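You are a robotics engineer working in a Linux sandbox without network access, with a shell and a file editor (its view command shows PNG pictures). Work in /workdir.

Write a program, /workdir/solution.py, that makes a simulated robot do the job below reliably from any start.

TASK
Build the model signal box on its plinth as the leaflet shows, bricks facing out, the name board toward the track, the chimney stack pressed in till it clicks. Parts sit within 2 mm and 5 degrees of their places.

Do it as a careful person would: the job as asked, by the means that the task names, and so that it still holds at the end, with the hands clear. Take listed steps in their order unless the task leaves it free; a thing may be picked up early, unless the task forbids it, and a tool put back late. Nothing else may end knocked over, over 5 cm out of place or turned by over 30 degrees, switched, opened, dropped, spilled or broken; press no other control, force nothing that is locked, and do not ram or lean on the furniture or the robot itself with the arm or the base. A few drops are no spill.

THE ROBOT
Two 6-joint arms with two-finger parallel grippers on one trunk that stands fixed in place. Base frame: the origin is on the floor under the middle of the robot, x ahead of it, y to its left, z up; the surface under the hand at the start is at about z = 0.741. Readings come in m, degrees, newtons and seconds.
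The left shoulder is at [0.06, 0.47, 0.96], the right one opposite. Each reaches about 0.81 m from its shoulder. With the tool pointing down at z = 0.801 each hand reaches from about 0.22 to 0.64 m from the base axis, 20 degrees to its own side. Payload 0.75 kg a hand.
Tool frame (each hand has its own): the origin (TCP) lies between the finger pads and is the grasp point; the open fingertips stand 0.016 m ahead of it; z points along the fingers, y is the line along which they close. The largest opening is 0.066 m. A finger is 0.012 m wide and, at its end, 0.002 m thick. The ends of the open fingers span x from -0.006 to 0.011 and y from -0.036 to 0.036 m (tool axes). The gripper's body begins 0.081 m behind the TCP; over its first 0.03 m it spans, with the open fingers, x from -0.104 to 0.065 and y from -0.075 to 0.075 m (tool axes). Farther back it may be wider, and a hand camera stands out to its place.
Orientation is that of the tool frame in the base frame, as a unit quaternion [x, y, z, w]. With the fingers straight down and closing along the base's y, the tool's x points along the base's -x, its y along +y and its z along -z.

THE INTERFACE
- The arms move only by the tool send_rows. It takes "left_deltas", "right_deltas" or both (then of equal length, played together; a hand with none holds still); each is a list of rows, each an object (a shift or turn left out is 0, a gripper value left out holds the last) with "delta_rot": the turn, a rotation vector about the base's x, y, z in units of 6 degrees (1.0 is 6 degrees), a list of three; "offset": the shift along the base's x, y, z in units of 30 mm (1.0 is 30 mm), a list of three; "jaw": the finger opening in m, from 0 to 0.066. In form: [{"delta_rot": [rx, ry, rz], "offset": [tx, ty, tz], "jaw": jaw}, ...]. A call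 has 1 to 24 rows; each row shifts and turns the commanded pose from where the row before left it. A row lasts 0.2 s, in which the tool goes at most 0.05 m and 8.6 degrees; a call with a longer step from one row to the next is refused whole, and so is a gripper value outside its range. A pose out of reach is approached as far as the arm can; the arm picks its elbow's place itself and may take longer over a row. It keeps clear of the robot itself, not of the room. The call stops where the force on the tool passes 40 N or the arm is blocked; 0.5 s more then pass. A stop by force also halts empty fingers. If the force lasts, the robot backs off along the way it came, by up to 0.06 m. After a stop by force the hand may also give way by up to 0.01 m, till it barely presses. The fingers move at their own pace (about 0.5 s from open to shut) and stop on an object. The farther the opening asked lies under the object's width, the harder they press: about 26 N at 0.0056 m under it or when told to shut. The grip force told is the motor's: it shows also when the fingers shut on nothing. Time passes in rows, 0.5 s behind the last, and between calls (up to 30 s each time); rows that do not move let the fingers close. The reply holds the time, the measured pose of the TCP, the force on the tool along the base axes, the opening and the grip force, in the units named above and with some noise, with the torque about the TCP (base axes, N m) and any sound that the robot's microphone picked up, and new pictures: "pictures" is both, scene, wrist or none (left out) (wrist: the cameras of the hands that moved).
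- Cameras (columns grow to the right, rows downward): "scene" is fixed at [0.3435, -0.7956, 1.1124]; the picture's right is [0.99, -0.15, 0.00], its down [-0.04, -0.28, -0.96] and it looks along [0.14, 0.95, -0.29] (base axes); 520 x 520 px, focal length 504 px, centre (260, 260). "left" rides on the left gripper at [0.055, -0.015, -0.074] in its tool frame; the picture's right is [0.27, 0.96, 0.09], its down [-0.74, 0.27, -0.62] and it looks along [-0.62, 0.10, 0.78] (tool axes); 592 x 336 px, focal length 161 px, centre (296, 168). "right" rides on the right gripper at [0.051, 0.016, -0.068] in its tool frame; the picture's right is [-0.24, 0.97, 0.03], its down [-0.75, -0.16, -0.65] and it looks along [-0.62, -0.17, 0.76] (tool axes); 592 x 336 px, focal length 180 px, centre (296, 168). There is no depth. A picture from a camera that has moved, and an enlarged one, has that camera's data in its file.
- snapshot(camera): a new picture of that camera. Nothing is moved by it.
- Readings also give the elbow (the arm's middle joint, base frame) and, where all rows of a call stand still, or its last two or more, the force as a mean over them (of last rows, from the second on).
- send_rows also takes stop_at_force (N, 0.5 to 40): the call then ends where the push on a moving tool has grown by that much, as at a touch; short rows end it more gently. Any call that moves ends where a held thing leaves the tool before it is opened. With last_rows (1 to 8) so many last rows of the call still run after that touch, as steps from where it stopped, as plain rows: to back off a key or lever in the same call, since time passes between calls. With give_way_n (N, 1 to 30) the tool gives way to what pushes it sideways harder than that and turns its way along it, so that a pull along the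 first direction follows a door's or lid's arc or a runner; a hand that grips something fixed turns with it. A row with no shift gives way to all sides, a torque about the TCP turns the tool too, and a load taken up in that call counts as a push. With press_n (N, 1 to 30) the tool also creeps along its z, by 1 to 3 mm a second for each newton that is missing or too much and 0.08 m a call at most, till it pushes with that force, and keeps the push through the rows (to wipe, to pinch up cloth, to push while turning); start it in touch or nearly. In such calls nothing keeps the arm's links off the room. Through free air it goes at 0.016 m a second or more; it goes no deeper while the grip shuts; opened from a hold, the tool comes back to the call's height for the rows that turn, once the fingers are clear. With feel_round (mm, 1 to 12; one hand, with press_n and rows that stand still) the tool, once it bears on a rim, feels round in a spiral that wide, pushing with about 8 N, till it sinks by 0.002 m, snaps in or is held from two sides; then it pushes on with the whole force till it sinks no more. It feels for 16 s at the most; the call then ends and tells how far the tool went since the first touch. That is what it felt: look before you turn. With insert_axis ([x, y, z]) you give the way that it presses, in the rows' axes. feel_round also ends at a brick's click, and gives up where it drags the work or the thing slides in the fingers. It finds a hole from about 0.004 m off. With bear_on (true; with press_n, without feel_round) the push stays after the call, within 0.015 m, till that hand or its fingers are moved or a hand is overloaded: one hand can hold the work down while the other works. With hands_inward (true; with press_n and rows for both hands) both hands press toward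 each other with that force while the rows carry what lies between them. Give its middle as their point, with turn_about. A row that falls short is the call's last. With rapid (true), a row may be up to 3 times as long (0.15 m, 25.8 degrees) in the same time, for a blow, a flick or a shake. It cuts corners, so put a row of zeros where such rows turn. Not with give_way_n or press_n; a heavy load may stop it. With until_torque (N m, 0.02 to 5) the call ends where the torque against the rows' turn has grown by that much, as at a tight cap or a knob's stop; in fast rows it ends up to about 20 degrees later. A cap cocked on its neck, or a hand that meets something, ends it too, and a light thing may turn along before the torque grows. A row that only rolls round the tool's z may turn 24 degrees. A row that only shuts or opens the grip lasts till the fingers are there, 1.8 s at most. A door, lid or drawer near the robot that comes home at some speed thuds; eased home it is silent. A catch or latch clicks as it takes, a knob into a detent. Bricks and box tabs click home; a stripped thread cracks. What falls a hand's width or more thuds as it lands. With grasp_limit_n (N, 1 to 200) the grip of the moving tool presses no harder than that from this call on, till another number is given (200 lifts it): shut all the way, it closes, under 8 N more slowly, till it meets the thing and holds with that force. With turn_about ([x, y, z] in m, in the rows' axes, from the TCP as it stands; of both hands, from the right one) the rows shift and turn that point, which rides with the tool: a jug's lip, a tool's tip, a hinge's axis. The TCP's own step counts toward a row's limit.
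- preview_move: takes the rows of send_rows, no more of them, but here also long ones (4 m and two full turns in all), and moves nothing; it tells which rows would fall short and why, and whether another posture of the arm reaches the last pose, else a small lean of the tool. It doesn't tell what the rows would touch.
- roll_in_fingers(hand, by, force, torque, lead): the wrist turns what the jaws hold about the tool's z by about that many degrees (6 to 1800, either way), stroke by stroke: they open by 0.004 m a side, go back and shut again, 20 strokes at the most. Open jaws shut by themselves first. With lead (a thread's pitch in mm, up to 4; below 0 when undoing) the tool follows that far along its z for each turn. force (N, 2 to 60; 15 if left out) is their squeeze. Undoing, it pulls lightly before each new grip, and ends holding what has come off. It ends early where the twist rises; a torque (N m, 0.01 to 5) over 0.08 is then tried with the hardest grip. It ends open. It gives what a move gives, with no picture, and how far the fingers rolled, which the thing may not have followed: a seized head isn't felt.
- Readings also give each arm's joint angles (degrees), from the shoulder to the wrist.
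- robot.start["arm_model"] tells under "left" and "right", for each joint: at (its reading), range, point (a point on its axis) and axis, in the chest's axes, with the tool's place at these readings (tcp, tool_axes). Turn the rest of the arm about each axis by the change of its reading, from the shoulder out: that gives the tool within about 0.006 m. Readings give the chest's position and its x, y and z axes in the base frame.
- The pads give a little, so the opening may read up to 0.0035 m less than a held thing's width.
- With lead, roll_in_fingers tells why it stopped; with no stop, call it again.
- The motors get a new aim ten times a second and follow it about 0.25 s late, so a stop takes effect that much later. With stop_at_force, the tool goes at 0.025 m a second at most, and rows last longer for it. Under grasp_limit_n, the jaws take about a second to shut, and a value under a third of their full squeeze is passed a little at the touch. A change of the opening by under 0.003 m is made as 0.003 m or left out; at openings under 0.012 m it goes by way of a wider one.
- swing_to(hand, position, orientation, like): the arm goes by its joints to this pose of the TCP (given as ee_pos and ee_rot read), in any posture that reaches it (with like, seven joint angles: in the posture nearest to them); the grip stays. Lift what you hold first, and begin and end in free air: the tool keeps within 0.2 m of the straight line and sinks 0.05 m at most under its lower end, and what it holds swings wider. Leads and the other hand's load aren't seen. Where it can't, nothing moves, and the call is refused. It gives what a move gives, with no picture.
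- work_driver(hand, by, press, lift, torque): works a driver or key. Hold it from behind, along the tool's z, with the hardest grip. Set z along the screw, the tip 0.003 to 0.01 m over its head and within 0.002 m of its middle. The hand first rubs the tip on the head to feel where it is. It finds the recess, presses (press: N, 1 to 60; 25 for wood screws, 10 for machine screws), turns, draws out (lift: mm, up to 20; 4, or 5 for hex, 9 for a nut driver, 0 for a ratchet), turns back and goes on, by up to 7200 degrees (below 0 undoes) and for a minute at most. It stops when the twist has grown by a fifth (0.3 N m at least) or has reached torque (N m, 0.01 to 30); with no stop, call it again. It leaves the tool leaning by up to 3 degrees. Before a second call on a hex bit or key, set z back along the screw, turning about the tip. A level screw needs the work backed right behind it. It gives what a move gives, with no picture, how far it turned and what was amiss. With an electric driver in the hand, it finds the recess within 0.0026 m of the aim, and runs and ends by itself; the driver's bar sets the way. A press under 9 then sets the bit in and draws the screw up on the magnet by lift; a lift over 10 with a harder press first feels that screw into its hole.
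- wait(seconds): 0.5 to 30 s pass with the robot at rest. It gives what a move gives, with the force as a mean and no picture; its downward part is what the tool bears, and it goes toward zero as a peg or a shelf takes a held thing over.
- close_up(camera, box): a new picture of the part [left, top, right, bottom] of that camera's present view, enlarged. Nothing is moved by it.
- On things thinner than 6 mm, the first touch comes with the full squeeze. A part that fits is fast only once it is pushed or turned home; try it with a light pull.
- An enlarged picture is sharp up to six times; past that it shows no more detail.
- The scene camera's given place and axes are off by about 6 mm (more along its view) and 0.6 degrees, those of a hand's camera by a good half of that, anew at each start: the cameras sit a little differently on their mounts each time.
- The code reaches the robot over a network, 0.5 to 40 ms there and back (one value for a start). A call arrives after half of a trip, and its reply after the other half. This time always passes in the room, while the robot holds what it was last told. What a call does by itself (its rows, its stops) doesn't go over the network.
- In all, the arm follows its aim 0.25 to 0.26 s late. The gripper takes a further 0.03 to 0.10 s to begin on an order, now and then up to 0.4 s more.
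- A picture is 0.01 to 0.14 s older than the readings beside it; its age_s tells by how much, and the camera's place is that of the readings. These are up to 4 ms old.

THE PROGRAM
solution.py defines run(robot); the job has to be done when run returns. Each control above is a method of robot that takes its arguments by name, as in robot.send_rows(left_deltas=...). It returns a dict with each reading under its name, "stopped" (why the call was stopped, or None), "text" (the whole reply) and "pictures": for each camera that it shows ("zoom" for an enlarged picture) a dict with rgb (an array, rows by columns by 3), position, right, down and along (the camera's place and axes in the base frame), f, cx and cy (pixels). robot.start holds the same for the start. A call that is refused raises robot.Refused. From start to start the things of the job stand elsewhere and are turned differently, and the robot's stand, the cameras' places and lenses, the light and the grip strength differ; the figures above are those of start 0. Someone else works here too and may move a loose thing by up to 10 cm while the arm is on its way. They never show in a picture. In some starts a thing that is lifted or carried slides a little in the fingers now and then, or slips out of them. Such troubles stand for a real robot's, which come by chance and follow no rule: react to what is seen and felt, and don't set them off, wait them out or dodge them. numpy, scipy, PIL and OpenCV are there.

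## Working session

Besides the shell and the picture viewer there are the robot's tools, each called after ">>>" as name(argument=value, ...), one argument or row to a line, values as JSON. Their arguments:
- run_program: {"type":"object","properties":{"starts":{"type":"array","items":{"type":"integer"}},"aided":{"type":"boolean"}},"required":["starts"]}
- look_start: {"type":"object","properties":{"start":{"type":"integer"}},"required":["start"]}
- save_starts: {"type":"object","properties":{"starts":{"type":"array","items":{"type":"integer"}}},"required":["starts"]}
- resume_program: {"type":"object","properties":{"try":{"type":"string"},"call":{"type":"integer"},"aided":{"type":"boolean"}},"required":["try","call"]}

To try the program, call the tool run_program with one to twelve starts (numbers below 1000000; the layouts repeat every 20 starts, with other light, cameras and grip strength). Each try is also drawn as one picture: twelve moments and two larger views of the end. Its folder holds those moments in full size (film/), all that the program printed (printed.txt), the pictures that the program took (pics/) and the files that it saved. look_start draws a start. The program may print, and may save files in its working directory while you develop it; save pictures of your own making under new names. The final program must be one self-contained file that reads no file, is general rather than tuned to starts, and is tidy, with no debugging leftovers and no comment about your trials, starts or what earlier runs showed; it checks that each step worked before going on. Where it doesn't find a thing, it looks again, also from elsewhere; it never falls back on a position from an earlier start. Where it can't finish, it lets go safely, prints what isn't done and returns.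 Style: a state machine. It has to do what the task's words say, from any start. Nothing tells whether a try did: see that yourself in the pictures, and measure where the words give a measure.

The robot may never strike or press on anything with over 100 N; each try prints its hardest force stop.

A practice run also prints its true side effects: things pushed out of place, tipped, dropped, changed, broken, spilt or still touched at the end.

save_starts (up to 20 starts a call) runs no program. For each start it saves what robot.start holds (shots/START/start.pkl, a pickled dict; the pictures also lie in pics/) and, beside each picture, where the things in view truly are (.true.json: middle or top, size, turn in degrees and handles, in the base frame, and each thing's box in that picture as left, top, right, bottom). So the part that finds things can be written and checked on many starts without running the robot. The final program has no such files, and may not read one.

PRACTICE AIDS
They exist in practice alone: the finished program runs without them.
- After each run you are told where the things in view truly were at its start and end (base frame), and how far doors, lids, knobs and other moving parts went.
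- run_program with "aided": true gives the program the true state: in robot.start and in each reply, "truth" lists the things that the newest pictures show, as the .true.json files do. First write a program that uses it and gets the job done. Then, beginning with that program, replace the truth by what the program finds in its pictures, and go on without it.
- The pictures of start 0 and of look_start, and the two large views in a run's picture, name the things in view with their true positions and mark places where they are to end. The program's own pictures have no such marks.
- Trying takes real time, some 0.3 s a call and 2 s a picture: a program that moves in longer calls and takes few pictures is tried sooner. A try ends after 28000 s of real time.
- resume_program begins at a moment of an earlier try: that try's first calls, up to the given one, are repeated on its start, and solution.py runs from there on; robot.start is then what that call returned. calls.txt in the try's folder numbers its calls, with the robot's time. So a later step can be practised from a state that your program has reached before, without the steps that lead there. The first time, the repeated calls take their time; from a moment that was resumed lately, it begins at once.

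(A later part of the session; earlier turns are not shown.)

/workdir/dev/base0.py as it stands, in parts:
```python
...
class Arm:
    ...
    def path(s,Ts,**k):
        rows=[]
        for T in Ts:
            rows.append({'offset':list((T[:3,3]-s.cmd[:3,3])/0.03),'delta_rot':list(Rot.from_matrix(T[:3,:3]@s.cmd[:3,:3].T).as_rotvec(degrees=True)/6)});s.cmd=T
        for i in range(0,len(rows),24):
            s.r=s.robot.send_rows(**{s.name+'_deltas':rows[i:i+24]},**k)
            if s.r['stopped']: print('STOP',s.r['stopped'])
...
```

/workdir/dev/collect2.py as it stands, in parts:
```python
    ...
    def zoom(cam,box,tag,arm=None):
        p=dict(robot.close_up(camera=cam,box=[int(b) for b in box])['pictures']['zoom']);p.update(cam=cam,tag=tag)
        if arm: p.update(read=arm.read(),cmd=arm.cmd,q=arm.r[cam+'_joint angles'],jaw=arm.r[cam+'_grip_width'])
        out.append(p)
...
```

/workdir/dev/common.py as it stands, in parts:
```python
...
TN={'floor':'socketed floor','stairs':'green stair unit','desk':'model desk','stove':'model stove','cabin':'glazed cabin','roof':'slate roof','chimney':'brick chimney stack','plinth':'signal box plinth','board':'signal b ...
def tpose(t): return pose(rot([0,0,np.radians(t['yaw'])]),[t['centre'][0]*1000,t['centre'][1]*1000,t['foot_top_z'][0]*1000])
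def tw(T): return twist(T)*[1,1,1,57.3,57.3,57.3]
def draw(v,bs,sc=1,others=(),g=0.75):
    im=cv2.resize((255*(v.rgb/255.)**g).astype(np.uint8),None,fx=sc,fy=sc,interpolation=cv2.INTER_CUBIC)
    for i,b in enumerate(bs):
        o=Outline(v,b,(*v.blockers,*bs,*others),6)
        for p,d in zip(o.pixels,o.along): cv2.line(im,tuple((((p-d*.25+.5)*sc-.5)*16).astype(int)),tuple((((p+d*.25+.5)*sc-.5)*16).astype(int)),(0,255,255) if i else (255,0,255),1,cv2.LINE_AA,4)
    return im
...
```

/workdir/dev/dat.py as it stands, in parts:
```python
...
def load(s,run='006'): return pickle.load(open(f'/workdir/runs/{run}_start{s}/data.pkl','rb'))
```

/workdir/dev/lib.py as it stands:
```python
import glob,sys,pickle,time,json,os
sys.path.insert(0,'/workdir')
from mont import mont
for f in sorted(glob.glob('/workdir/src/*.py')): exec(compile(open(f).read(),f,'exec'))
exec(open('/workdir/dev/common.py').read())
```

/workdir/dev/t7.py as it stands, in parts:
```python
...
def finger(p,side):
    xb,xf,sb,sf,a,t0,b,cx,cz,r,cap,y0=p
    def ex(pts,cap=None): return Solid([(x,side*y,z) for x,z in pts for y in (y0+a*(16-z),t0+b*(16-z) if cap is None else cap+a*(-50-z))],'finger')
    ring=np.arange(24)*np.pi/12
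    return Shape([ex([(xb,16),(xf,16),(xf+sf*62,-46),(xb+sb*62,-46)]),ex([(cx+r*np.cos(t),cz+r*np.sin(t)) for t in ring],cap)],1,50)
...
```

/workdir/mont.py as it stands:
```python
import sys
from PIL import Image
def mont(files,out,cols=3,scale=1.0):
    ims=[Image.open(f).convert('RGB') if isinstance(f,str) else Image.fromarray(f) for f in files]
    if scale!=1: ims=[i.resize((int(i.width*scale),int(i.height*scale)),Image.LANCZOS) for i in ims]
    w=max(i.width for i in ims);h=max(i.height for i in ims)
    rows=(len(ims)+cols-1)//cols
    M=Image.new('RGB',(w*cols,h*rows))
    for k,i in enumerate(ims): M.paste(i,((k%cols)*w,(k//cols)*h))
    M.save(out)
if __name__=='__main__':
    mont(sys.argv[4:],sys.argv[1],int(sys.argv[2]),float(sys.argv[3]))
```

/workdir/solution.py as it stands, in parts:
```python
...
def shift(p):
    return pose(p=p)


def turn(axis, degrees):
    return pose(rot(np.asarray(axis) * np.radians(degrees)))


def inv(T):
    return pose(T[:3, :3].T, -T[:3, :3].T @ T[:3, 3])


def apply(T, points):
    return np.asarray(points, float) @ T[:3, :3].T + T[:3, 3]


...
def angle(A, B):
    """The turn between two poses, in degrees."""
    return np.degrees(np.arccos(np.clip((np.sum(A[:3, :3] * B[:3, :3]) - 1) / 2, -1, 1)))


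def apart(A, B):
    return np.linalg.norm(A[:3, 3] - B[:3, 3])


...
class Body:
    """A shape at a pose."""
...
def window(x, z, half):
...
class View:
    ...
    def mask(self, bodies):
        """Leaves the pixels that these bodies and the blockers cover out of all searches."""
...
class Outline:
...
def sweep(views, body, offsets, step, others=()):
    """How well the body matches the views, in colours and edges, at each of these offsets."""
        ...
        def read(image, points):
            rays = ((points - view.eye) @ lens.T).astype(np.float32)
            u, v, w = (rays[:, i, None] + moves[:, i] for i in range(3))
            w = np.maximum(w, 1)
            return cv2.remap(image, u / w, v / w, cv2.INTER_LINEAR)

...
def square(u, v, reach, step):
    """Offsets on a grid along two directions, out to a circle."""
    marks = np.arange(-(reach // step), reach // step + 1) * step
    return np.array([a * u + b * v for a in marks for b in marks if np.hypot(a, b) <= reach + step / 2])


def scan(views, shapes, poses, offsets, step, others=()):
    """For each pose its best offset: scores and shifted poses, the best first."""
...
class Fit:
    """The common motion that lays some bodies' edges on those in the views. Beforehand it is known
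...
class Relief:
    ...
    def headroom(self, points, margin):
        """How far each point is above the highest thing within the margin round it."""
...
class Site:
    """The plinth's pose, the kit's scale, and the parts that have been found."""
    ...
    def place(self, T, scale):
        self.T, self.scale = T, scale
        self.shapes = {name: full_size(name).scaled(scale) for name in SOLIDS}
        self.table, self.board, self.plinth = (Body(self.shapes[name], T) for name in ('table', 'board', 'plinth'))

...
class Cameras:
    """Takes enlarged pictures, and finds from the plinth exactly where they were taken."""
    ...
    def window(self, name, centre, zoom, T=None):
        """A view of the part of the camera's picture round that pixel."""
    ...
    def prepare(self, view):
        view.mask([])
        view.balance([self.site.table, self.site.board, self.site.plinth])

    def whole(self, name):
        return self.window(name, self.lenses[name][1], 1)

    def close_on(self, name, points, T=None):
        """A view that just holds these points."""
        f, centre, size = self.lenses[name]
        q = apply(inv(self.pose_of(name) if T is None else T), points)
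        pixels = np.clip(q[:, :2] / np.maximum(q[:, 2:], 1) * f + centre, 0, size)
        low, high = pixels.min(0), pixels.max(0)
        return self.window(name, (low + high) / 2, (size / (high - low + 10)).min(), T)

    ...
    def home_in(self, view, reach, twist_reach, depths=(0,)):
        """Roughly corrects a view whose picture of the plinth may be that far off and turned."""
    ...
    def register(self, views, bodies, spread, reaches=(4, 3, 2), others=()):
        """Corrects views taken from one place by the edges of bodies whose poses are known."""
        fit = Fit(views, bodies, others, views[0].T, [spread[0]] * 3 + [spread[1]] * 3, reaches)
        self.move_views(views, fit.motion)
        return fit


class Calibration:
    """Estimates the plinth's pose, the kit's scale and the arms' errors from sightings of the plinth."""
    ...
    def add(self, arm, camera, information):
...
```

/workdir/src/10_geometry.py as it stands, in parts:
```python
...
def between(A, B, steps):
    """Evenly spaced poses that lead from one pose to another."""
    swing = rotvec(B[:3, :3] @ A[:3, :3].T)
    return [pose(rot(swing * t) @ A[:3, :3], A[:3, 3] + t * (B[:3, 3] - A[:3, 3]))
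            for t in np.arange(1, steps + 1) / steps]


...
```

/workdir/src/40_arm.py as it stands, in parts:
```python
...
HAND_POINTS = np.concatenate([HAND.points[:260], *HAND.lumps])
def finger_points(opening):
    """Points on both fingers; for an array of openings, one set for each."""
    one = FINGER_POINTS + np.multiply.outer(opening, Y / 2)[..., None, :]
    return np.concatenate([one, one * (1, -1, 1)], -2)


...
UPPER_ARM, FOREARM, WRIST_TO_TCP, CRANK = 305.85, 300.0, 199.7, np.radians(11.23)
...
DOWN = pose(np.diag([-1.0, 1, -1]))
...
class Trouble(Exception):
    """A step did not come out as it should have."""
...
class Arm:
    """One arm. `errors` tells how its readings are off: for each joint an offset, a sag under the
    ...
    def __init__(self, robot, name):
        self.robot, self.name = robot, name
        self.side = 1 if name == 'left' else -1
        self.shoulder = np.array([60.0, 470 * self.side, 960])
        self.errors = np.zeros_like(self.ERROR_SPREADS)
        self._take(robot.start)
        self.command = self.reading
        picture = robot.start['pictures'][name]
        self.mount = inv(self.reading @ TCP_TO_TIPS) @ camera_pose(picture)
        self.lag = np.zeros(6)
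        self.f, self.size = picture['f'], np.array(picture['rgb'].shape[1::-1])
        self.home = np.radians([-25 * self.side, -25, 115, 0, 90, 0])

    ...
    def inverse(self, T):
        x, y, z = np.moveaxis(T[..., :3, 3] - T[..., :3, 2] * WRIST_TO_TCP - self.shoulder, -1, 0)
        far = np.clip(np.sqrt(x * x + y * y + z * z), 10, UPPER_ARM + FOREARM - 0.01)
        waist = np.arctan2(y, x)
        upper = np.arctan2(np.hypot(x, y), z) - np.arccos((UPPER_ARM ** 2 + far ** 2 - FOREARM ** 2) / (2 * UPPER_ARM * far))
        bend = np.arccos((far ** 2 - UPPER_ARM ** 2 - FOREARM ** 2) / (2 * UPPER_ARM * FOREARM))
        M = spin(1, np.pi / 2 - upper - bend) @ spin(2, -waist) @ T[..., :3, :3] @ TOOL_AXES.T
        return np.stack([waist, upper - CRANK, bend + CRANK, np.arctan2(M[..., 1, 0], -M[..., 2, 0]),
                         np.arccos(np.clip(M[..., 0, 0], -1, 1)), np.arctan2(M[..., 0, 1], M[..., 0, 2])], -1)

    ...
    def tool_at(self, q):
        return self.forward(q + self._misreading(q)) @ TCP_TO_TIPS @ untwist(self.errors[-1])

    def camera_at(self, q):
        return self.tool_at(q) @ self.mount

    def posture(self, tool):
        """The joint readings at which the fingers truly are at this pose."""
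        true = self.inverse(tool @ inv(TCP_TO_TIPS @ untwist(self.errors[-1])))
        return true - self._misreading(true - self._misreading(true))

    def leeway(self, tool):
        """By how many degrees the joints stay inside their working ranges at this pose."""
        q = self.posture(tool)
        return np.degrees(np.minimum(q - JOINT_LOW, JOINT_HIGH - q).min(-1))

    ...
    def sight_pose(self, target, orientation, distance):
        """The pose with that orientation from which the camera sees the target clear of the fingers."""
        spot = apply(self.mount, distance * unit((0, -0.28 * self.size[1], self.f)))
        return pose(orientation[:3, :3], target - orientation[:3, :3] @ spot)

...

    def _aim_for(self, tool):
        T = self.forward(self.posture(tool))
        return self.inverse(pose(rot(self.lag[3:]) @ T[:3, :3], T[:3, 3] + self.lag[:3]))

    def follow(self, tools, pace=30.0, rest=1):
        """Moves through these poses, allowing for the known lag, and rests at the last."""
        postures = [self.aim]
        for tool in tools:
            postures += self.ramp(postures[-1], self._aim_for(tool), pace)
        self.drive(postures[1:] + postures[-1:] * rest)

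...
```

```bash
cd /workdir && python - <<'E'
import re
p='src/40_arm.py';s=open(p).read()
s=s.replace("self.home = np.radians([-25 * self.side, -25, 115, 0, 90, 0])","self.home = np.radians([-10 * self.side, -28, 95, 0, 80, 0])")
s=s.replace("10, UPPER_ARM + FOREARM - 0.01)","10, UPPER_ARM + FOREARM - 4)")
s=s.replace("def _aim_for(self, tool):","def aim_for(self, tool):").replace("self._aim_for","self.aim_for")
open(p,'w').write(s)
E
cat > src/70_rig.py <<'E'


# ---------------------------------------------------------------------------------------------
# Moving about and looking
# ---------------------------------------------------------------------------------------------

@dataclasses.dataclass
class Load:
    """A part in the fingers."""

    arm: Arm
    name: str
    shape: Shape
    grip: np.ndarray    # its pose in the tool's axes

    @property
    def body(self):
        return Body(self.shape, self.arm.tool @ self.grip)

    def tool_for(self, T):
        return T @ inv(self.grip)


class Rig:
    """Both arms and the cameras."""

    LOOSE_HEIGHT = 62    # no loose part stands higher than this

    def __init__(self, robot, site):
        self.site = site
        self.arms = {name: Arm(robot, name) for name in ('left', 'right')}
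        self.cameras = Cameras(robot, site, self.arms)
        self.calibration = None
        self.load = None

    def bulk(self, arm):
        """Points on the gripper and on what it holds, in the tool's axes."""
        points = [HAND_POINTS, finger_points(arm.opening)]
        if self.load and self.load.arm is arm:
            points.append(apply(self.load.grip, np.r_[self.load.shape.corners, self.load.shape.points[:60]]))
        return np.concatenate(points)

    def travel(self, arm, tool):
        """Goes from one pose in free air to another: up, across and down."""
        for other in self.arms.values():
            if other is not arm and np.abs(other.aim - other.home).max() > 0.2:
                self.park(other)
        self._cross(arm, tool)

    def park(self, arm):
        self._cross(arm, arm.tool_at(arm.home))

    def _cross(self, arm, end):
        start, points, relief = arm.tool, self.bulk(arm), self.site.relief()
        near = apart(start, end) < 80 and angle(start, end) < 25
        lows = [apply(T, points)[:, 2].min() - self.site.T[2, 3] for T in (start, end)]
        for height in np.arange(min(lows) if near else self.LOOSE_HEIGHT + 30, 400, 20):
            up, down = (between(T, shift(Z * max(height - low, 0)) @ T, int(max(height - low, 0) / 40) + 1)
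                        for T, low in zip((start, end), lows))
            swept = apply(arm.tool_at(np.linspace(arm.posture(up[-1]), arm.posture(down[-1]), 40)), points)
            if near and relief.headroom(swept, 8).min() > 10:
                break
            if relief.headroom(swept, 25).min() > 25 and swept[..., 2].min() > self.site.T[2, 3] + self.LOOSE_HEIGHT + 20:
                break
        arm.follow([*up, up[-1], down[-1], *down[::-1], end])

    def room_at(self, arm, tool, relief):
        return arm.leeway(tool) > 1 and relief.headroom(apply(tool, self.bulk(arm)), 16).min() > 20

    # Calibration

    def calibrate(self):
        for arm in sorted(self.arms.values(), key=lambda arm: -arm.tool[2, 3]):
            self.park(arm)
        self._spot_plinth()
        self.calibration = Calibration(self.site, self.arms.values())
        for arm in self.arms.values():
            self.travel(arm, shift(self.site.T[:3, 3] + (0, 230 * arm.side, 170)) @ DOWN)
            self._fit_fingers(arm)
            for orientation, distance in self._stations(arm, 12):
                self.travel(arm, arm.sight_pose(self.site.plinth.middle, orientation, distance))
                self.sight_plinth(arm)
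            if len(self.calibration.sightings[arm]) < 6:
                raise Trouble(f'the {arm.name} camera does not find the plinth')
            self.park(arm)
        self._register_scene()

    def _spot_plinth(self):
        site = self.site
        view = self.cameras.whole('scene')
        for reach, step, yaws, heights in ((240, 12, range(-30, 31, 4), (0,)), (24, 4, range(-4, 5), (-16, 0, 16))):
            poses = [site.T @ turn(Z, yaw) @ shift(Z * height) for yaw in yaws for height in heights]
            site.place(scan([view], [site.board.shape, site.plinth.shape], poses, square(X, Y, reach, step), step)[0][1],
                       site.scale)
            self.cameras.prepare(view)
        T = Fit([view], [site.board, site.plinth], [], site.T, [20, 20, 20, 1, 1, 3]).motion @ site.T
        site.place(shift(T[:3, 3]) @ turn(Z, np.degrees(np.arctan2(T[1, 0], T[0, 0]))), site.scale)

    def _fit_fingers(self, arm):
        """Finds how the hand's camera truly sits against the fingers."""
        view = self.cameras.window(arm.name, arm.size * (0.5, 0.37), 3)
        fingers, view.blockers = view.blockers, []
        view.mask([])
        offsets = np.array(list(itertools.product(np.arange(-10.5, 11, 1.5), repeat=3)))
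        rough = shift(offsets[sum(sweep([view], finger, offsets, 1.5) for finger in fingers).argmax()])
        fit = Fit([view], [Body(finger.shape, rough @ finger.T) for finger in fingers], [], view.T,
                  [3, 3, 3, 0.3, 0.3, 0.3], (8, 6, 4, 3, 2, 2))
        arm.mount = inv(fit.motion @ rough @ arm.tool) @ view.T
        trace('fingers', fit.share)

    def _stations(self, arm, count):
        """Orientations and distances, all different, from which the arm can look at the plinth."""
        dice, relief, stations = np.random.default_rng(0), self.site.relief(), []
        while len(stations) < count:
            heading, lean, roll, distance = dice.uniform((0, 0, 0, 190), (360, 55, 360, 300))
            orientation = turn(Z, heading) @ turn(X, lean) @ turn(Z, roll) @ DOWN
            tool = arm.sight_pose(self.site.plinth.middle, orientation, distance)
            if arm.leeway(tool) > 10 and relief.headroom(apply(tool, self.bulk(arm)), 25).min() > 60 \
                    and tool[2, 3] > self.site.T[2, 3] + self.LOOSE_HEIGHT + 60:
                stations.append((arm.posture(tool)[5], orientation, distance))
        return [station[1:] for station in sorted(stations, key=lambda station: station[0])]

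    def sight_plinth(self, arm):
        site, cameras = self.site, self.cameras
        known = len(self.calibration.sightings[arm])
        wide = cameras.whole(arm.name)
        if known < 4:
            cameras.home_in(wide, *((30, 4) if known else (60, 8, (-20, 0, 20))))
        cameras.register([wide], [site.plinth, site.board], (10, 2))
        close = cameras.close_on(arm.name, apply(site.T, site.plinth.shape.corners), wide.T)
        fit = cameras.register([wide, close], [site.plinth, site.board], (10, 2), (3, 2))
        trace('sight', fit.share, tw(inv(arm.camera_at(arm.q)) @ wide.T))
        if fit.share > 0.55:
            self.calibration.add(arm, wide.T, fit.information)

    def _register_scene(self):
        site, cameras = self.site, self.cameras
        wide = cameras.whole('scene')
        cameras.home_in(wide, 40, 2, (-25, 0, 25))
        cameras.register([wide], [site.plinth, site.board], (20, 2), (6, 4, 3, 2))
        close = cameras.close_on('scene', apply(site.T, site.plinth.shape.corners), wide.T)
        fit = cameras.register([wide, close], [site.plinth, site.board], (20, 2))
        trace('scene', fit.share, tw(inv(cameras.scene_pose) @ wide.T))
        cameras.scene_pose = wide.T
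E
cat > dev/harness.py <<'E'

# ---- dev harness
import sys, os, traceback
class Tap:
    def __init__(s,robot,n0=0):
        s.robot=robot;s.start=robot.start;s.Refused=robot.Refused;s.n=n0;s.truth={};s.log=[]
        s.note(robot.start)
    def note(s,r):
        for t in r.get('truth') or []: s.truth[t['name']]=t
    def __getattr__(s,k):
        f=getattr(s.robot,k)
        def g(**a):
            r=f(**a);s.n+=1;s.note(r);s.last=r
            s.log.append((s.n,k,a,{x:y for x,y in r.items() if x!='pictures'}))
            extra={x:y for x,y in r.items() if x not in KNOWN and not x.startswith(('left_','right_'))}
            if extra or r.get('stopped'): trace('REPLY',r.get('stopped'),extra)
            return r
        return g
KNOWN={'stopped','text','clock','chest position','chest axes','pictures','arm_model','truth'}
TAP=None
def fmt(x):
    if isinstance(x,(float,np.floating)): return f'{x:.2f}'
    if isinstance(x,np.ndarray) and x.ndim==1: return '['+' '.join(f'{v:.2f}' for v in x)+']'
    return str(x)
def trace(*a): print(f'#{TAP.n if TAP else 0}',*map(fmt,a),flush=True)
class _P(pickle.Pickler):
    def persistent_id(s,o):
        if isinstance(o,Tap): return 'TAP'
        if isinstance(o,type) and o.__module__==__name__ and globals().get(o.__name__) is o: return o.__name__
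    def reducer_override(s,o):
        if isinstance(o,View):
            o=copy.copy(o);o._cache={};return o.__reduce_ex__(4)
        if isinstance(o,(Relief,Planner)): return type(None),()
        return NotImplemented
class _U(pickle.Unpickler):
    def persistent_load(s,k): return globals()[k]
import gzip
def dump(o,f):
    with gzip.open(f,'wb',1) as h: _P(h).dump(o)
def undump(f): return _U(gzip.open(f,'rb')).load()
def keep(tag,*o): dump(o,f'k{TAP.n:04d}_{tag}.pkl')
def show(tag,views,bodies,others=()):
    ims=[draw(v,bodies,1,others) for v in views];h=max(i.shape[0] for i in ims)
    cv2.imwrite(f'v{TAP.n:04d}_{tag}.jpg',np.hstack([np.pad(i,((0,h-i.shape[0]),(0,0),(0,0))) for i in ims])[...,::-1])
def truth_of(name): return TAP.truth[TN.get(name,name)]
E
cat > dev/e2.py <<'E'
def run(robot):
    global TAP
    TAP=Tap(robot)
    site=Site();rig=Rig(TAP,site)
    t=time.time();c=time.process_time()
    rig.calibrate()
    trace('plinth',tw(inv(tpose(truth_of('plinth')))@site.T),site.scale*100,truth_of('board')['size'][0]/.0064,time.time()-t,time.process_time()-c,TAP.last.get('clock'))
    keep('cal',rig,TAP.truth)
E
cat >> dev/lib.py <<'E'
exec(compile(open('/workdir/dev/harness.py').read(),'harness','exec'))
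E
cat src/*.py dev/common.py dev/harness.py dev/e2.py > solution.py; python -c "import solution"
```

```text
(no output)
```

>>> run_program(
  starts=[0,1],
  aided=true,
)

```text
start 0: the program ran to its end; ended at 132 s after 88 calls; force stops 0; side effects: none; picture: runs/012_start0/film.png
truly, at the start (base frame, m): two-window wall middle [0.499, 0.246, 0.775], turned -92.0 degrees; flue wall middle [0.448, 0.242, 0.775], turned -90.0 degrees; door wall middle [0.371, 0.282, 0.775], turned -90.0 degrees; one-window wall middle [0.371, 0.202, 0.775], turned -90.0 degrees; socketed floor middle [0.55, 0.013, 0.759], turned 7.0 degrees; lever frame middle [0.606, -0.184, 0.764], turned -4.0 degrees; model stove middle [0.559, -0.237, 0.771], turned 85.0 degrees; model desk middle [0.282, -0.226, 0.753], turned -4.0 degrees; glazed cabin middle [0.33, -0.154, 0.776], turned 83.0 degrees; slate roof middle [0.446, -0.193, 0.768], turned 78.0 degrees; green stair unit middle [0.509, -0.269, 0.78], turned 114.0 degrees; brick chimney stack middle [0.553, -0.057, 0.758], turned 103.0 degrees; signal box plinth middle [0.403, 0.008, 0.782], turned -90.0 degrees; signal box kit board middle [0.446, 0.008, 0.751], turned -90.0 degrees
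truly, at the end (base frame, m): two-window wall middle [0.499, 0.246, 0.775], turned -92.0 degrees; flue wall middle [0.448, 0.242, 0.775], turned -90.0 degrees; door wall middle [0.371, 0.282, 0.775], turned -90.0 degrees; one-window wall middle [0.371, 0.202, 0.775], turned -90.0 degrees; socketed floor middle [0.55, 0.013, 0.759], turned 7.0 degrees; lever frame middle [0.606, -0.184, 0.764], turned -4.0 degrees; model stove middle [0.559, -0.237, 0.771], turned 85.0 degrees; model desk middle [0.282, -0.226, 0.753], turned -4.0 degrees; glazed cabin middle [0.33, -0.154, 0.776], turned 83.0 degrees; slate roof middle [0.446, -0.193, 0.768], turned 78.0 degrees; green stair unit middle [0.509, -0.269, 0.78], turned 114.0 degrees; brick chimney stack middle [0.553, -0.057, 0.758], turned 103.0 degrees
cx and cy of its own': ''}
#62 sight 0.51 [7.72 -5.32 -0.82 -0.58 -2.11 -0.04]
#63 REPLY None {"right joints allow a turn about the tool's z of": [180.0, -160.0]}
#64 REPLY None {"right joints allow a turn about the tool's z of": [180.0, -170.0]}
#65 REPLY None {'1.00 times; it has an f, cx and cy of its own': ''}
#66 REPLY None {'2.53 times; it has an f, cx and cy of its own': ''}
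#66 sight 0.60 [-9.38 -6.72 -2.07 -0.62 1.78 -0.07]
#67 REPLY None {"right joints allow a turn about the tool's z of": [160.0, -180.0]}
#68 REPLY None {'1.00 times; it has an f, cx and cy of its own': ''}
#69 REPLY None {'2.30 times; it has an f, cx and cy of its own': ''}
#69 sight 0.85 [0.62 3.18 1.65 0.63 0.07 0.16]
#70 REPLY None {"right joints allow a turn about the tool's z of": [120.0, -220.0]}
#71 REPLY None {'1.00 times; it has an f, cx and cy of its own': ''}
#72 REPLY None {'2.43 times; it has an f, cx and cy of its own': ''}
#72 sight 0.91 [0.20 1.70 1.15 0.32 0.01 0.10]
#73 REPLY None {"right joints allow a turn about the tool's z of": [120.0, -220.0]}
#74 REPLY None {'1.00 times; it has an f, cx and cy of its own': ''}
#75 REPLY None {'3.08 times; it has an f, cx and cy of its own': ''}
#75 sight 0.88 [1.44 -1.13 -0.81 0.25 -0.29 -0.50]
#76 REPLY None {"right joints allow a turn about the tool's z of": [110.0, -230.0]}
#77 REPLY None {'1.00 times; it has an f, cx and cy of its own': ''}
#78 REPLY None {'2.45 times; it has an f, cx and cy of its own': ''}
#78 sight 0.93 [1.73 -1.19 -1.03 0.11 -0.21 -0.23]
#79 REPLY None {"right joints allow a turn about the tool's z of": [50.0, -290.0]}
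#80 REPLY None {'1.00 times; it has an f, cx and cy of its own': ''}
#81 REPLY None {'2.08 times; it has an f, cx and cy of its own': ''}
#81 sight 0.96 [0.49 -2.12 -1.44 -0.32 -0.28 -0.21]
#82 REPLY None {"right joints allow a turn about the tool's z of": [40.0, -310.0]}
#83 REPLY None {'1.00 times; it has an f, cx and cy of its own': ''}
#84 REPLY None {'2.13 times; it has an f, cx and cy of its own': ''}
#84 sight 0.95 [0.19 -1.02 -0.76 -0.30 -0.13 -0.08]
#85 REPLY None {"right joints allow a turn about the tool's z of": [170.0, -180.0]}
#86 REPLY None {"right joints allow a turn about the tool's z of": [170.0, -170.0]}
#87 REPLY None {'1.00 times; it has an f, cx and cy of its own': ''}
#88 REPLY None {'6.05 times; it has an f, cx and cy of its own': ''}
#88 scene 0.72 [-6.20 -1.82 0.25 -1.14 -0.34 0.28]
#88 plinth [-0.18 -0.36 -1.36 0.00 0.00 -0.04] 99.09 99.53 93.08 12.21 None

start 1: the program ran to its end; ended at 130 s after 87 calls; force stops 0; side effects: none; picture: runs/012_start1/film.png
truly, at the start (base frame, m): two-window wall middle [0.527, 0.234, 0.774], turned -80.0 degrees; flue wall middle [0.477, 0.25, 0.774], turned -90.0 degrees; door wall middle [0.404, 0.288, 0.774], turned -90.0 degrees; one-window wall middle [0.403, 0.213, 0.774], turned -90.0 degrees; socketed floor middle [0.549, -0.009, 0.759], turned -51.0 degrees; lever frame middle [0.465, -0.238, 0.768], turned 34.0 degrees; model stove middle [0.353, -0.071, 0.77], turned -116.0 degrees; model desk middle [0.356, -0.19, 0.763], turned 71.0 degrees; glazed cabin middle [0.58, -0.151, 0.775], turned -99.0 degrees; slate roof middle [0.463, -0.136, 0.767], turned -102.0 degrees; green stair unit middle [0.552, -0.234, 0.779], turned -165.0 degrees; brick chimney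 stack middle [0.316, 0.037, 0.747], turned -12.0 degrees; signal box plinth middle [0.433, 0.028, 0.781], turned -90.0 degrees; signal box kit board middle [0.474, 0.028, 0.75], turned -90.0 degrees; blue plug middle [0.547, 0.444, 0.747], turned 90.0 degrees
truly, at the end (base frame, m): two-window wall middle [0.527, 0.234, 0.774], turned -80.0 degrees; flue wall middle [0.477, 0.25, 0.774], turned -90.0 degrees; door wall middle [0.404, 0.288, 0.774], turned -90.0 degrees; one-window wall middle [0.403, 0.213, 0.774], turned -90.0 degrees; socketed floor middle [0.549, -0.009, 0.759], turned -51.0 degrees; lever frame middle [0.465, -0.238, 0.768], turned 34.0 degrees; model stove middle [0.353, -0.071, 0.77], turned -116.0 degrees; model desk middle [0.356, -0.19, 0.763], turned 71.0 degrees; glazed cabin middle [0.58, -0.151, 0.775], turned -99.0 degrees; slate roof middle [0.463, -0.136, 0.767], turned -102.0 degrees; green stair unit middle [0.552, -0.234, 0.779], turned -165.0 degrees; brick chimney stack middle [0.316, 0.037, 0.747], turned -12.0 degrees
t has an f, cx and cy of its own': ''}
#61 sight 0.89 [-0.06 0.85 0.11 0.05 0.14 0.11]
#62 REPLY None {"right joints allow a turn about the tool's z of": [180.0, -170.0]}
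#63 REPLY None {"right joints allow a turn about the tool's z of": [170.0, -170.0]}
#64 REPLY None {'1.00 times; it has an f, cx and cy of its own': ''}
#65 REPLY None {'2.45 times; it has an f, cx and cy of its own': ''}
#65 sight 0.92 [-0.47 0.05 0.27 0.13 -0.22 -0.07]
#66 REPLY None {"right joints allow a turn about the tool's z of": [170.0, -180.0]}
#67 REPLY None {'1.00 times; it has an f, cx and cy of its own': ''}
#68 REPLY None {'2.32 times; it has an f, cx and cy of its own': ''}
#68 sight 0.88 [-0.14 0.56 0.44 -0.00 0.08 0.05]
#69 REPLY None {"right joints allow a turn about the tool's z of": [160.0, -180.0]}
#70 REPLY None {'1.00 times; it has an f, cx and cy of its own': ''}
#71 REPLY None {'2.07 times; it has an f, cx and cy of its own': ''}
#71 sight 0.92 [-0.08 0.15 0.00 -0.04 -0.03 -0.03]
#72 REPLY None {"right joints allow a turn about the tool's z of": [130.0, -210.0]}
#73 REPLY None {'1.00 times; it has an f, cx and cy of its own': ''}
#74 REPLY None {'2.50 times; it has an f, cx and cy of its own': ''}
#74 sight 0.95 [-0.22 1.31 0.86 0.27 0.13 -0.00]
#75 REPLY None {"right joints allow a turn about the tool's z of": [120.0, -220.0]}
#76 REPLY None {'1.00 times; it has an f, cx and cy of its own': ''}
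#77 REPLY None {'3.20 times; it has an f, cx and cy of its own': ''}
#77 sight 0.93 [0.04 1.39 1.20 0.29 -0.06 0.00]
#78 REPLY None {"right joints allow a turn about the tool's z of": [120.0, -230.0]}
#79 REPLY None {'1.00 times; it has an f, cx and cy of its own': ''}
#80 REPLY None {'2.43 times; it has an f, cx and cy of its own': ''}
#80 sight 0.94 [0.61 1.17 0.32 0.25 -0.18 -0.06]
#81 REPLY None {"right joints allow a turn about the tool's z of": [40.0, -310.0]}
#82 REPLY None {'1.00 times; it has an f, cx and cy of its own': ''}
#83 REPLY None {'2.21 times; it has an f, cx and cy of its own': ''}
#83 sight 0.96 [0.88 0.69 -0.03 0.12 -0.21 -0.06]
#84 REPLY None {"right joints allow a turn about the tool's z of": [170.0, -170.0]}
#85 REPLY None {"right joints allow a turn about the tool's z of": [170.0, -170.0]}
#86 REPLY None {'1.00 times; it has an f, cx and cy of its own': ''}
#87 REPLY None {'4.03 times; it has an f, cx and cy of its own': ''}
#87 scene 0.72 [-0.32 5.11 1.61 -0.07 0.13 -0.28]
#87 plinth [-2.28 5.10 0.42 0.00 0.00 -0.40] 94.42 94.53 93.24 12.47 None
```

```bash
cd /workdir && python - <<'E'
p='dev/harness.py';s=open(p).read()
s=s.replace("and not x.startswith(('left_','right_'))}","and not x.startswith(('left','right')) and 'times; it' not in x}")
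s=s.replace("*map(fmt,a),flush=True)","*map(fmt,a),file=open('trace.txt','a') if TAP else None)")
open(p,'w').write(s)
E
grep -v REPLY runs/012_start0/printed.txt; python - <<'E'
import pickle
for k in (0,1,2,3,4):
    s=pickle.load(open(f'/workdir/shots/{k}/start.pkl','rb'));print(s['chest position'],s['chest axes'])
E
wc -l runs/012_start0/calls.txt; tail -2 runs/012_start0/calls.txt; ls runs/012_start0
```

```text
#5 fingers 0.80
#8 sight 0.94 [4.84 -22.87 -11.91 -0.99 -2.24 1.61]
#11 sight 0.94 [9.72 0.43 0.85 0.90 0.21 0.10]
#15 sight 0.89 [-0.02 -0.19 2.09 -0.16 0.18 0.27]
#18 sight 0.95 [-1.03 -0.23 -0.32 -0.19 0.09 -0.06]
#21 sight 0.94 [0.14 -0.67 -0.49 -0.16 0.09 0.11]
#24 sight 0.94 [-0.52 -1.25 -0.51 -0.14 0.10 0.10]
#27 sight 0.94 [-1.54 -1.38 -1.22 -0.41 0.08 0.01]
#31 sight 0.91 [-0.91 1.30 1.98 0.65 0.05 0.22]
#34 sight 0.94 [-0.73 1.82 1.12 0.16 0.20 0.29]
#37 sight 0.97 [-0.17 0.91 0.38 0.10 0.16 0.08]
#40 sight 0.97 [-0.60 1.91 1.06 0.37 0.13 -0.02]
#43 sight 0.94 [-1.29 0.22 0.89 0.05 -0.04 -0.01]
#47 fingers 0.96
#50 sight 0.60 [11.36 -6.25 -4.82 -0.23 -0.56 1.96]
#53 sight 0.92 [-2.94 6.98 -2.43 1.01 -1.75 0.58]
#56 sight 0.88 [-1.34 1.90 1.41 0.32 -0.24 0.28]
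#59 sight 0.87 [-0.39 2.30 2.04 0.25 0.20 0.19]
#62 sight 0.51 [7.72 -5.32 -0.82 -0.58 -2.11 -0.04]
#66 sight 0.60 [-9.38 -6.72 -2.07 -0.62 1.78 -0.07]
#69 sight 0.85 [0.62 3.18 1.65 0.63 0.07 0.16]
#72 sight 0.91 [0.20 1.70 1.15 0.32 0.01 0.10]
#75 sight 0.88 [1.44 -1.13 -0.81 0.25 -0.29 -0.50]
#78 sight 0.93 [1.73 -1.19 -1.03 0.11 -0.21 -0.23]
#81 sight 0.96 [0.49 -2.12 -1.44 -0.32 -0.28 -0.21]
#84 sight 0.95 [0.19 -1.02 -0.76 -0.30 -0.13 -0.08]
#88 scene 0.72 [-6.20 -1.82 0.25 -1.14 -0.34 0.28]
#88 plinth [-0.18 -0.36 -1.36 0.00 0.00 -0.04] 99.09 99.53 93.08 12.21 None
[0.0001, -0.0001, 0.9599] [[1.0, -0.0003, 0.0], [0.0003, 1.0, 0.0], [0.0, 0.0, 1.0]]
[0.0001, 0.0, 0.9598] [[1.0, 0.0, 0.0], [0.0, 1.0, 0.0], [0.0, 0.0, 1.0]]
[0.0, -0.0001, 0.9601] [[1.0, 0.0, 0.0], [0.0, 1.0, 0.0], [0.0, 0.0, 1.0]]
[-0.0, -0.0, 0.96] [[1.0, -0.0002, 0.0], [0.0002, 1.0, 0.0], [0.0, 0.0, 1.0]]
[0.0, 0.0001, 0.9599] [[1.0, -0.0001, 0.0], [0.0001, 1.0, 0.0], [0.0, 0.0, 1.0]]
88 runs/012_start0/calls.txt
87 132.2 s close_up
88 132.3 s close_up
calls.txt
film
film.png
k0088_cal.pkl
pics
printed.txt
solution.py
```

```bash
cd /workdir && ls runs/012_start0/pics | head -8; cat runs/012_start0/pics/049_zoom.json | head -c 900; P=runs/012_start0/pics; python mont.py /tmp/a.png 3 0.8 $P/049_zoom.png $P/061_zoom.png $P/065_zoom.png $P/050_zoom.png $P/062_zoom.png $P/066_zoom.png
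```

```text
000_left.json
000_left.png
000_right.json
000_right.png
000_scene.json
000_scene.png
004_zoom.json
004_zoom.png
{"position": [0.3736, 0.101, 1.054], "right": [0.8434, -0.4945, 0.2103], "down": [-0.486, -0.5349, 0.6912], "along": [-0.2293, -0.6851, -0.6914], "f": 379.0, "cx": 303.0, "cy": 394.7, "age_s": 0.088}Traceback (most recent call last):
  File "/workdir/mont.py", line 12, in <module>
    mont(sys.argv[4:],sys.argv[1],int(sys.argv[2]),float(sys.argv[3]))
    ~~~~^^^^^^^^^^^^^^^^^^^^^^^^^^^^^^^^^^^^^^^^^^^^^^^^^^^^^^^^^^^^^^
  File "/workdir/mont.py", line 4, in mont
    ims=[Image.open(f).convert('RGB') if isinstance(f,str) else Image.fromarray(f) for f in files]
         ~~~~~~~~~~^^^
    fp = builtins.open(filename, "rb")
FileNotFoundError: [Errno 2] No such file or directory: 'runs/012_start0/pics/050_zoom.png'
```

View /tmp/a.png

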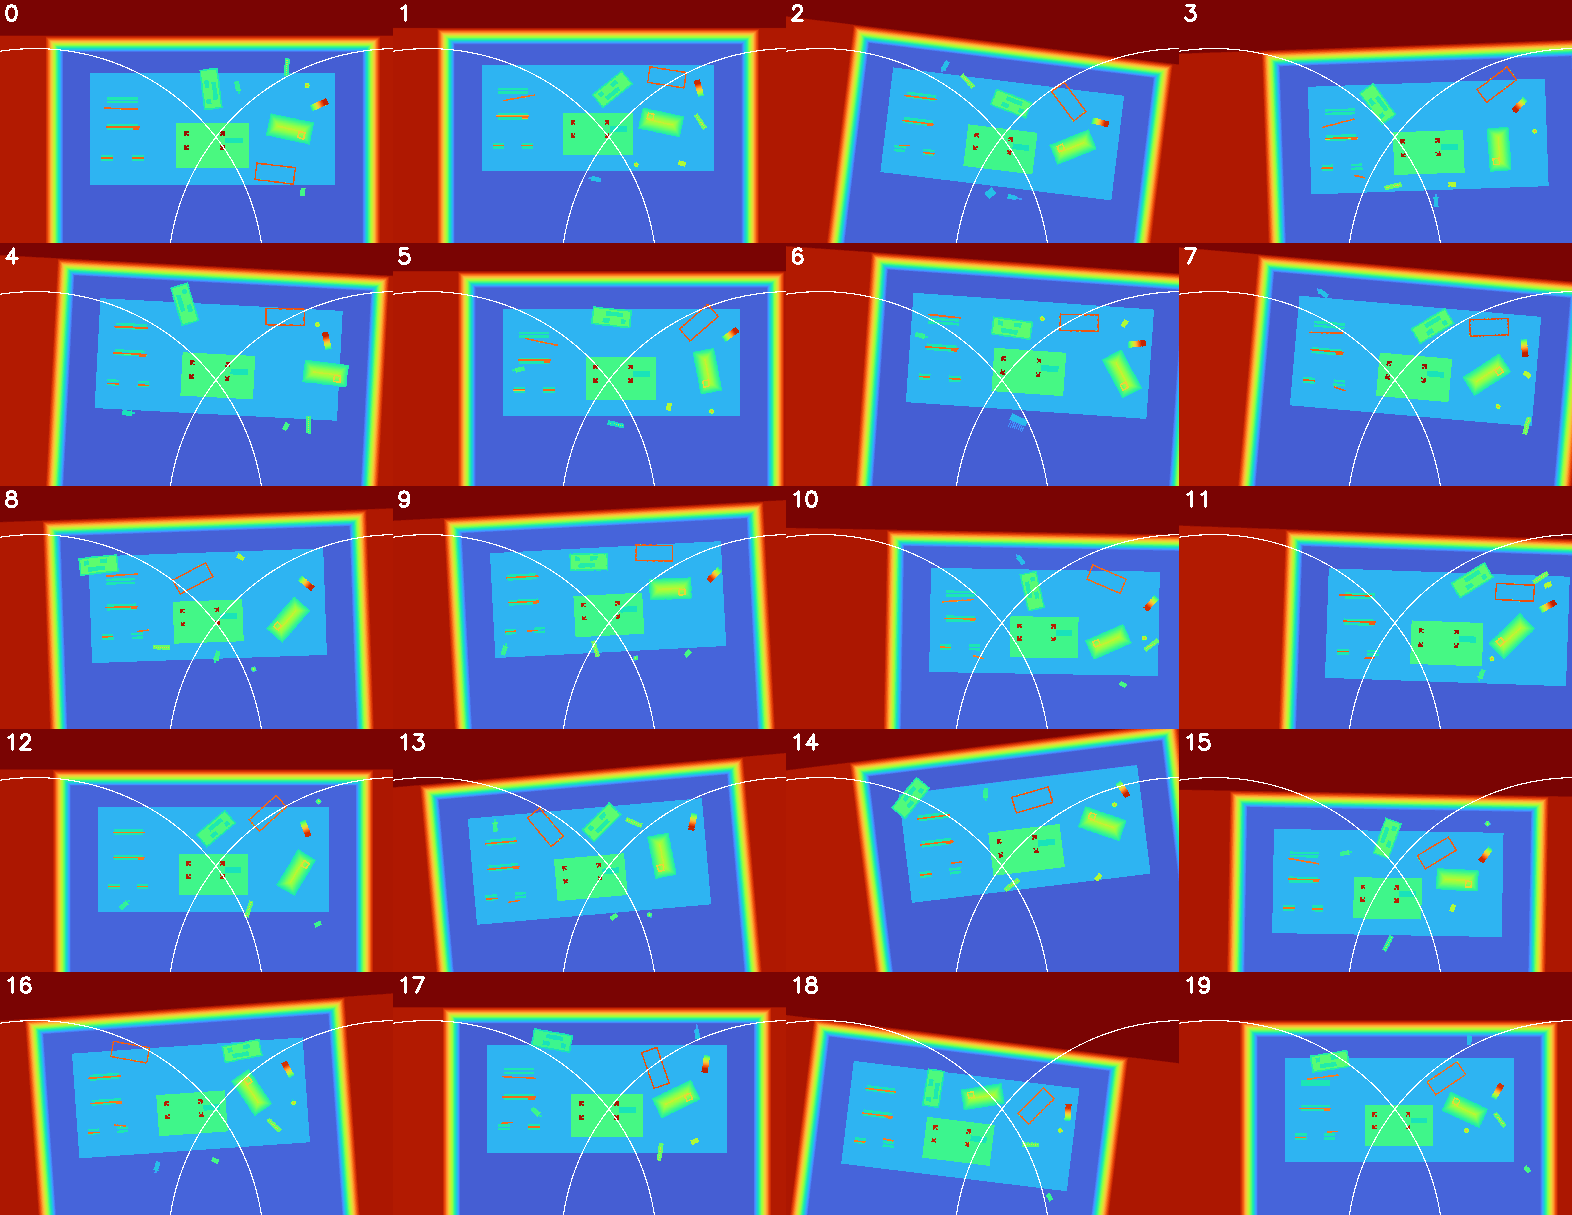

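```bash
cd /workdir && P=runs/012_start0/pics; python mont.py /tmp/a.png 3 0.7 $P/048_zoom.png $P/060_zoom.png $P/064_zoom.png $P/049_zoom.png $P/061_zoom.png $P/065_zoom.png
```

```text
Traceback (most recent call last):
  File "/workdir/mont.py", line 12, in <module>
    mont(sys.argv[4:],sys.argv[1],int(sys.argv[2]),float(sys.argv[3]))
    ~~~~^^^^^^^^^^^^^^^^^^^^^^^^^^^^^^^^^^^^^^^^^^^^^^^^^^^^^^^^^^^^^^
  File "/workdir/mont.py", line 4, in mont
    ims=[Image.open(f).convert('RGB') if isinstance(f,str) else Image.fromarray(f) for f in files]
         ~~~~~~~~~~^^^
FileNotFoundError: [Errno 2] No such file or directory: 'runs/012_start0/pics/060_zoom.png'
```

View /tmp/a.png

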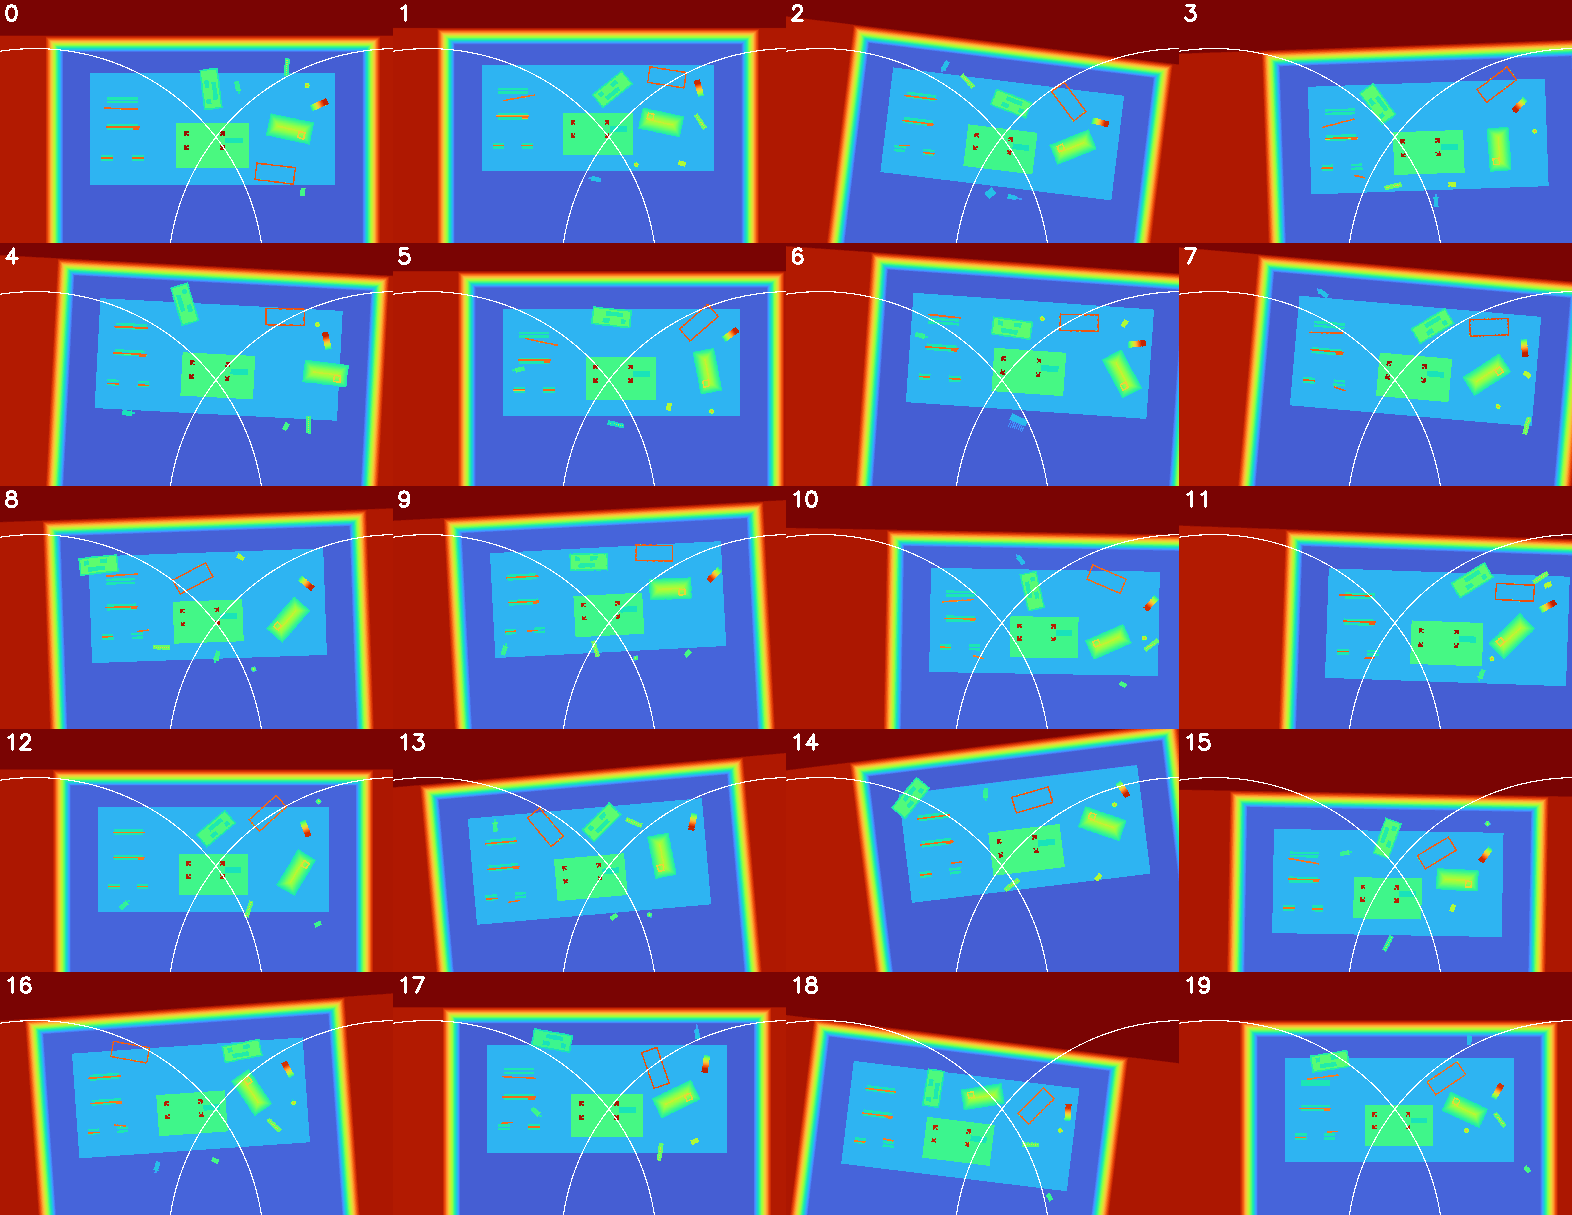

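```bash
cd /workdir && rm /tmp/a.png; ls runs/012_start0/pics/*.png | sed 's/.*\///;s/_zoom.png//' | tr '\n' ' '; grep close_up runs/012_start0/calls.txt | cut -d' ' -f1 | tr '\n' ' '
```

```text
000_left.png 000_right.png 000_scene.png 004 007 009 010 013 014 018 019 021 022 025 026 028 029 032 033 037 038 041 042 044 045 048 049 051 052 058 061 062 064 065 068 069 071 072 075 076 080 081 084 085 087 088 090 091 094 095 097 098 100 101 105 106 3 5 7 8 10 11 14 15 17 18 20 21 23 24 26 27 30 31 33 34 36 37 39 40 42 43 47 49 50 52 53 55 56 58 59 61 62 65 66 68 69 71 72 74 75 77 78 80 81 83 84 87 88 
```

```bash
cd /workdir && cat > dev/pic.py <<'E'
# usage: pic.py run cols scale call...
import sys,glob
sys.path.insert(0,'/workdir')
from mont import mont
d='/workdir/runs/'+sys.argv[1]
m=dict(zip([l.split()[0] for l in open(d+'/calls.txt') if 'close_up' in l][::-1],sorted(glob.glob(d+'/pics/*zoom.png'),key=lambda f:-int(f.split('/')[-1].split('_')[0]))))
mont([m[k] for k in sys.argv[4:]],'/tmp/a.png',int(sys.argv[2]),float(sys.argv[3]))
E
python dev/pic.py 012_start0 3 0.7 49 61 65 50 62 66
```

```text
(no output)
```

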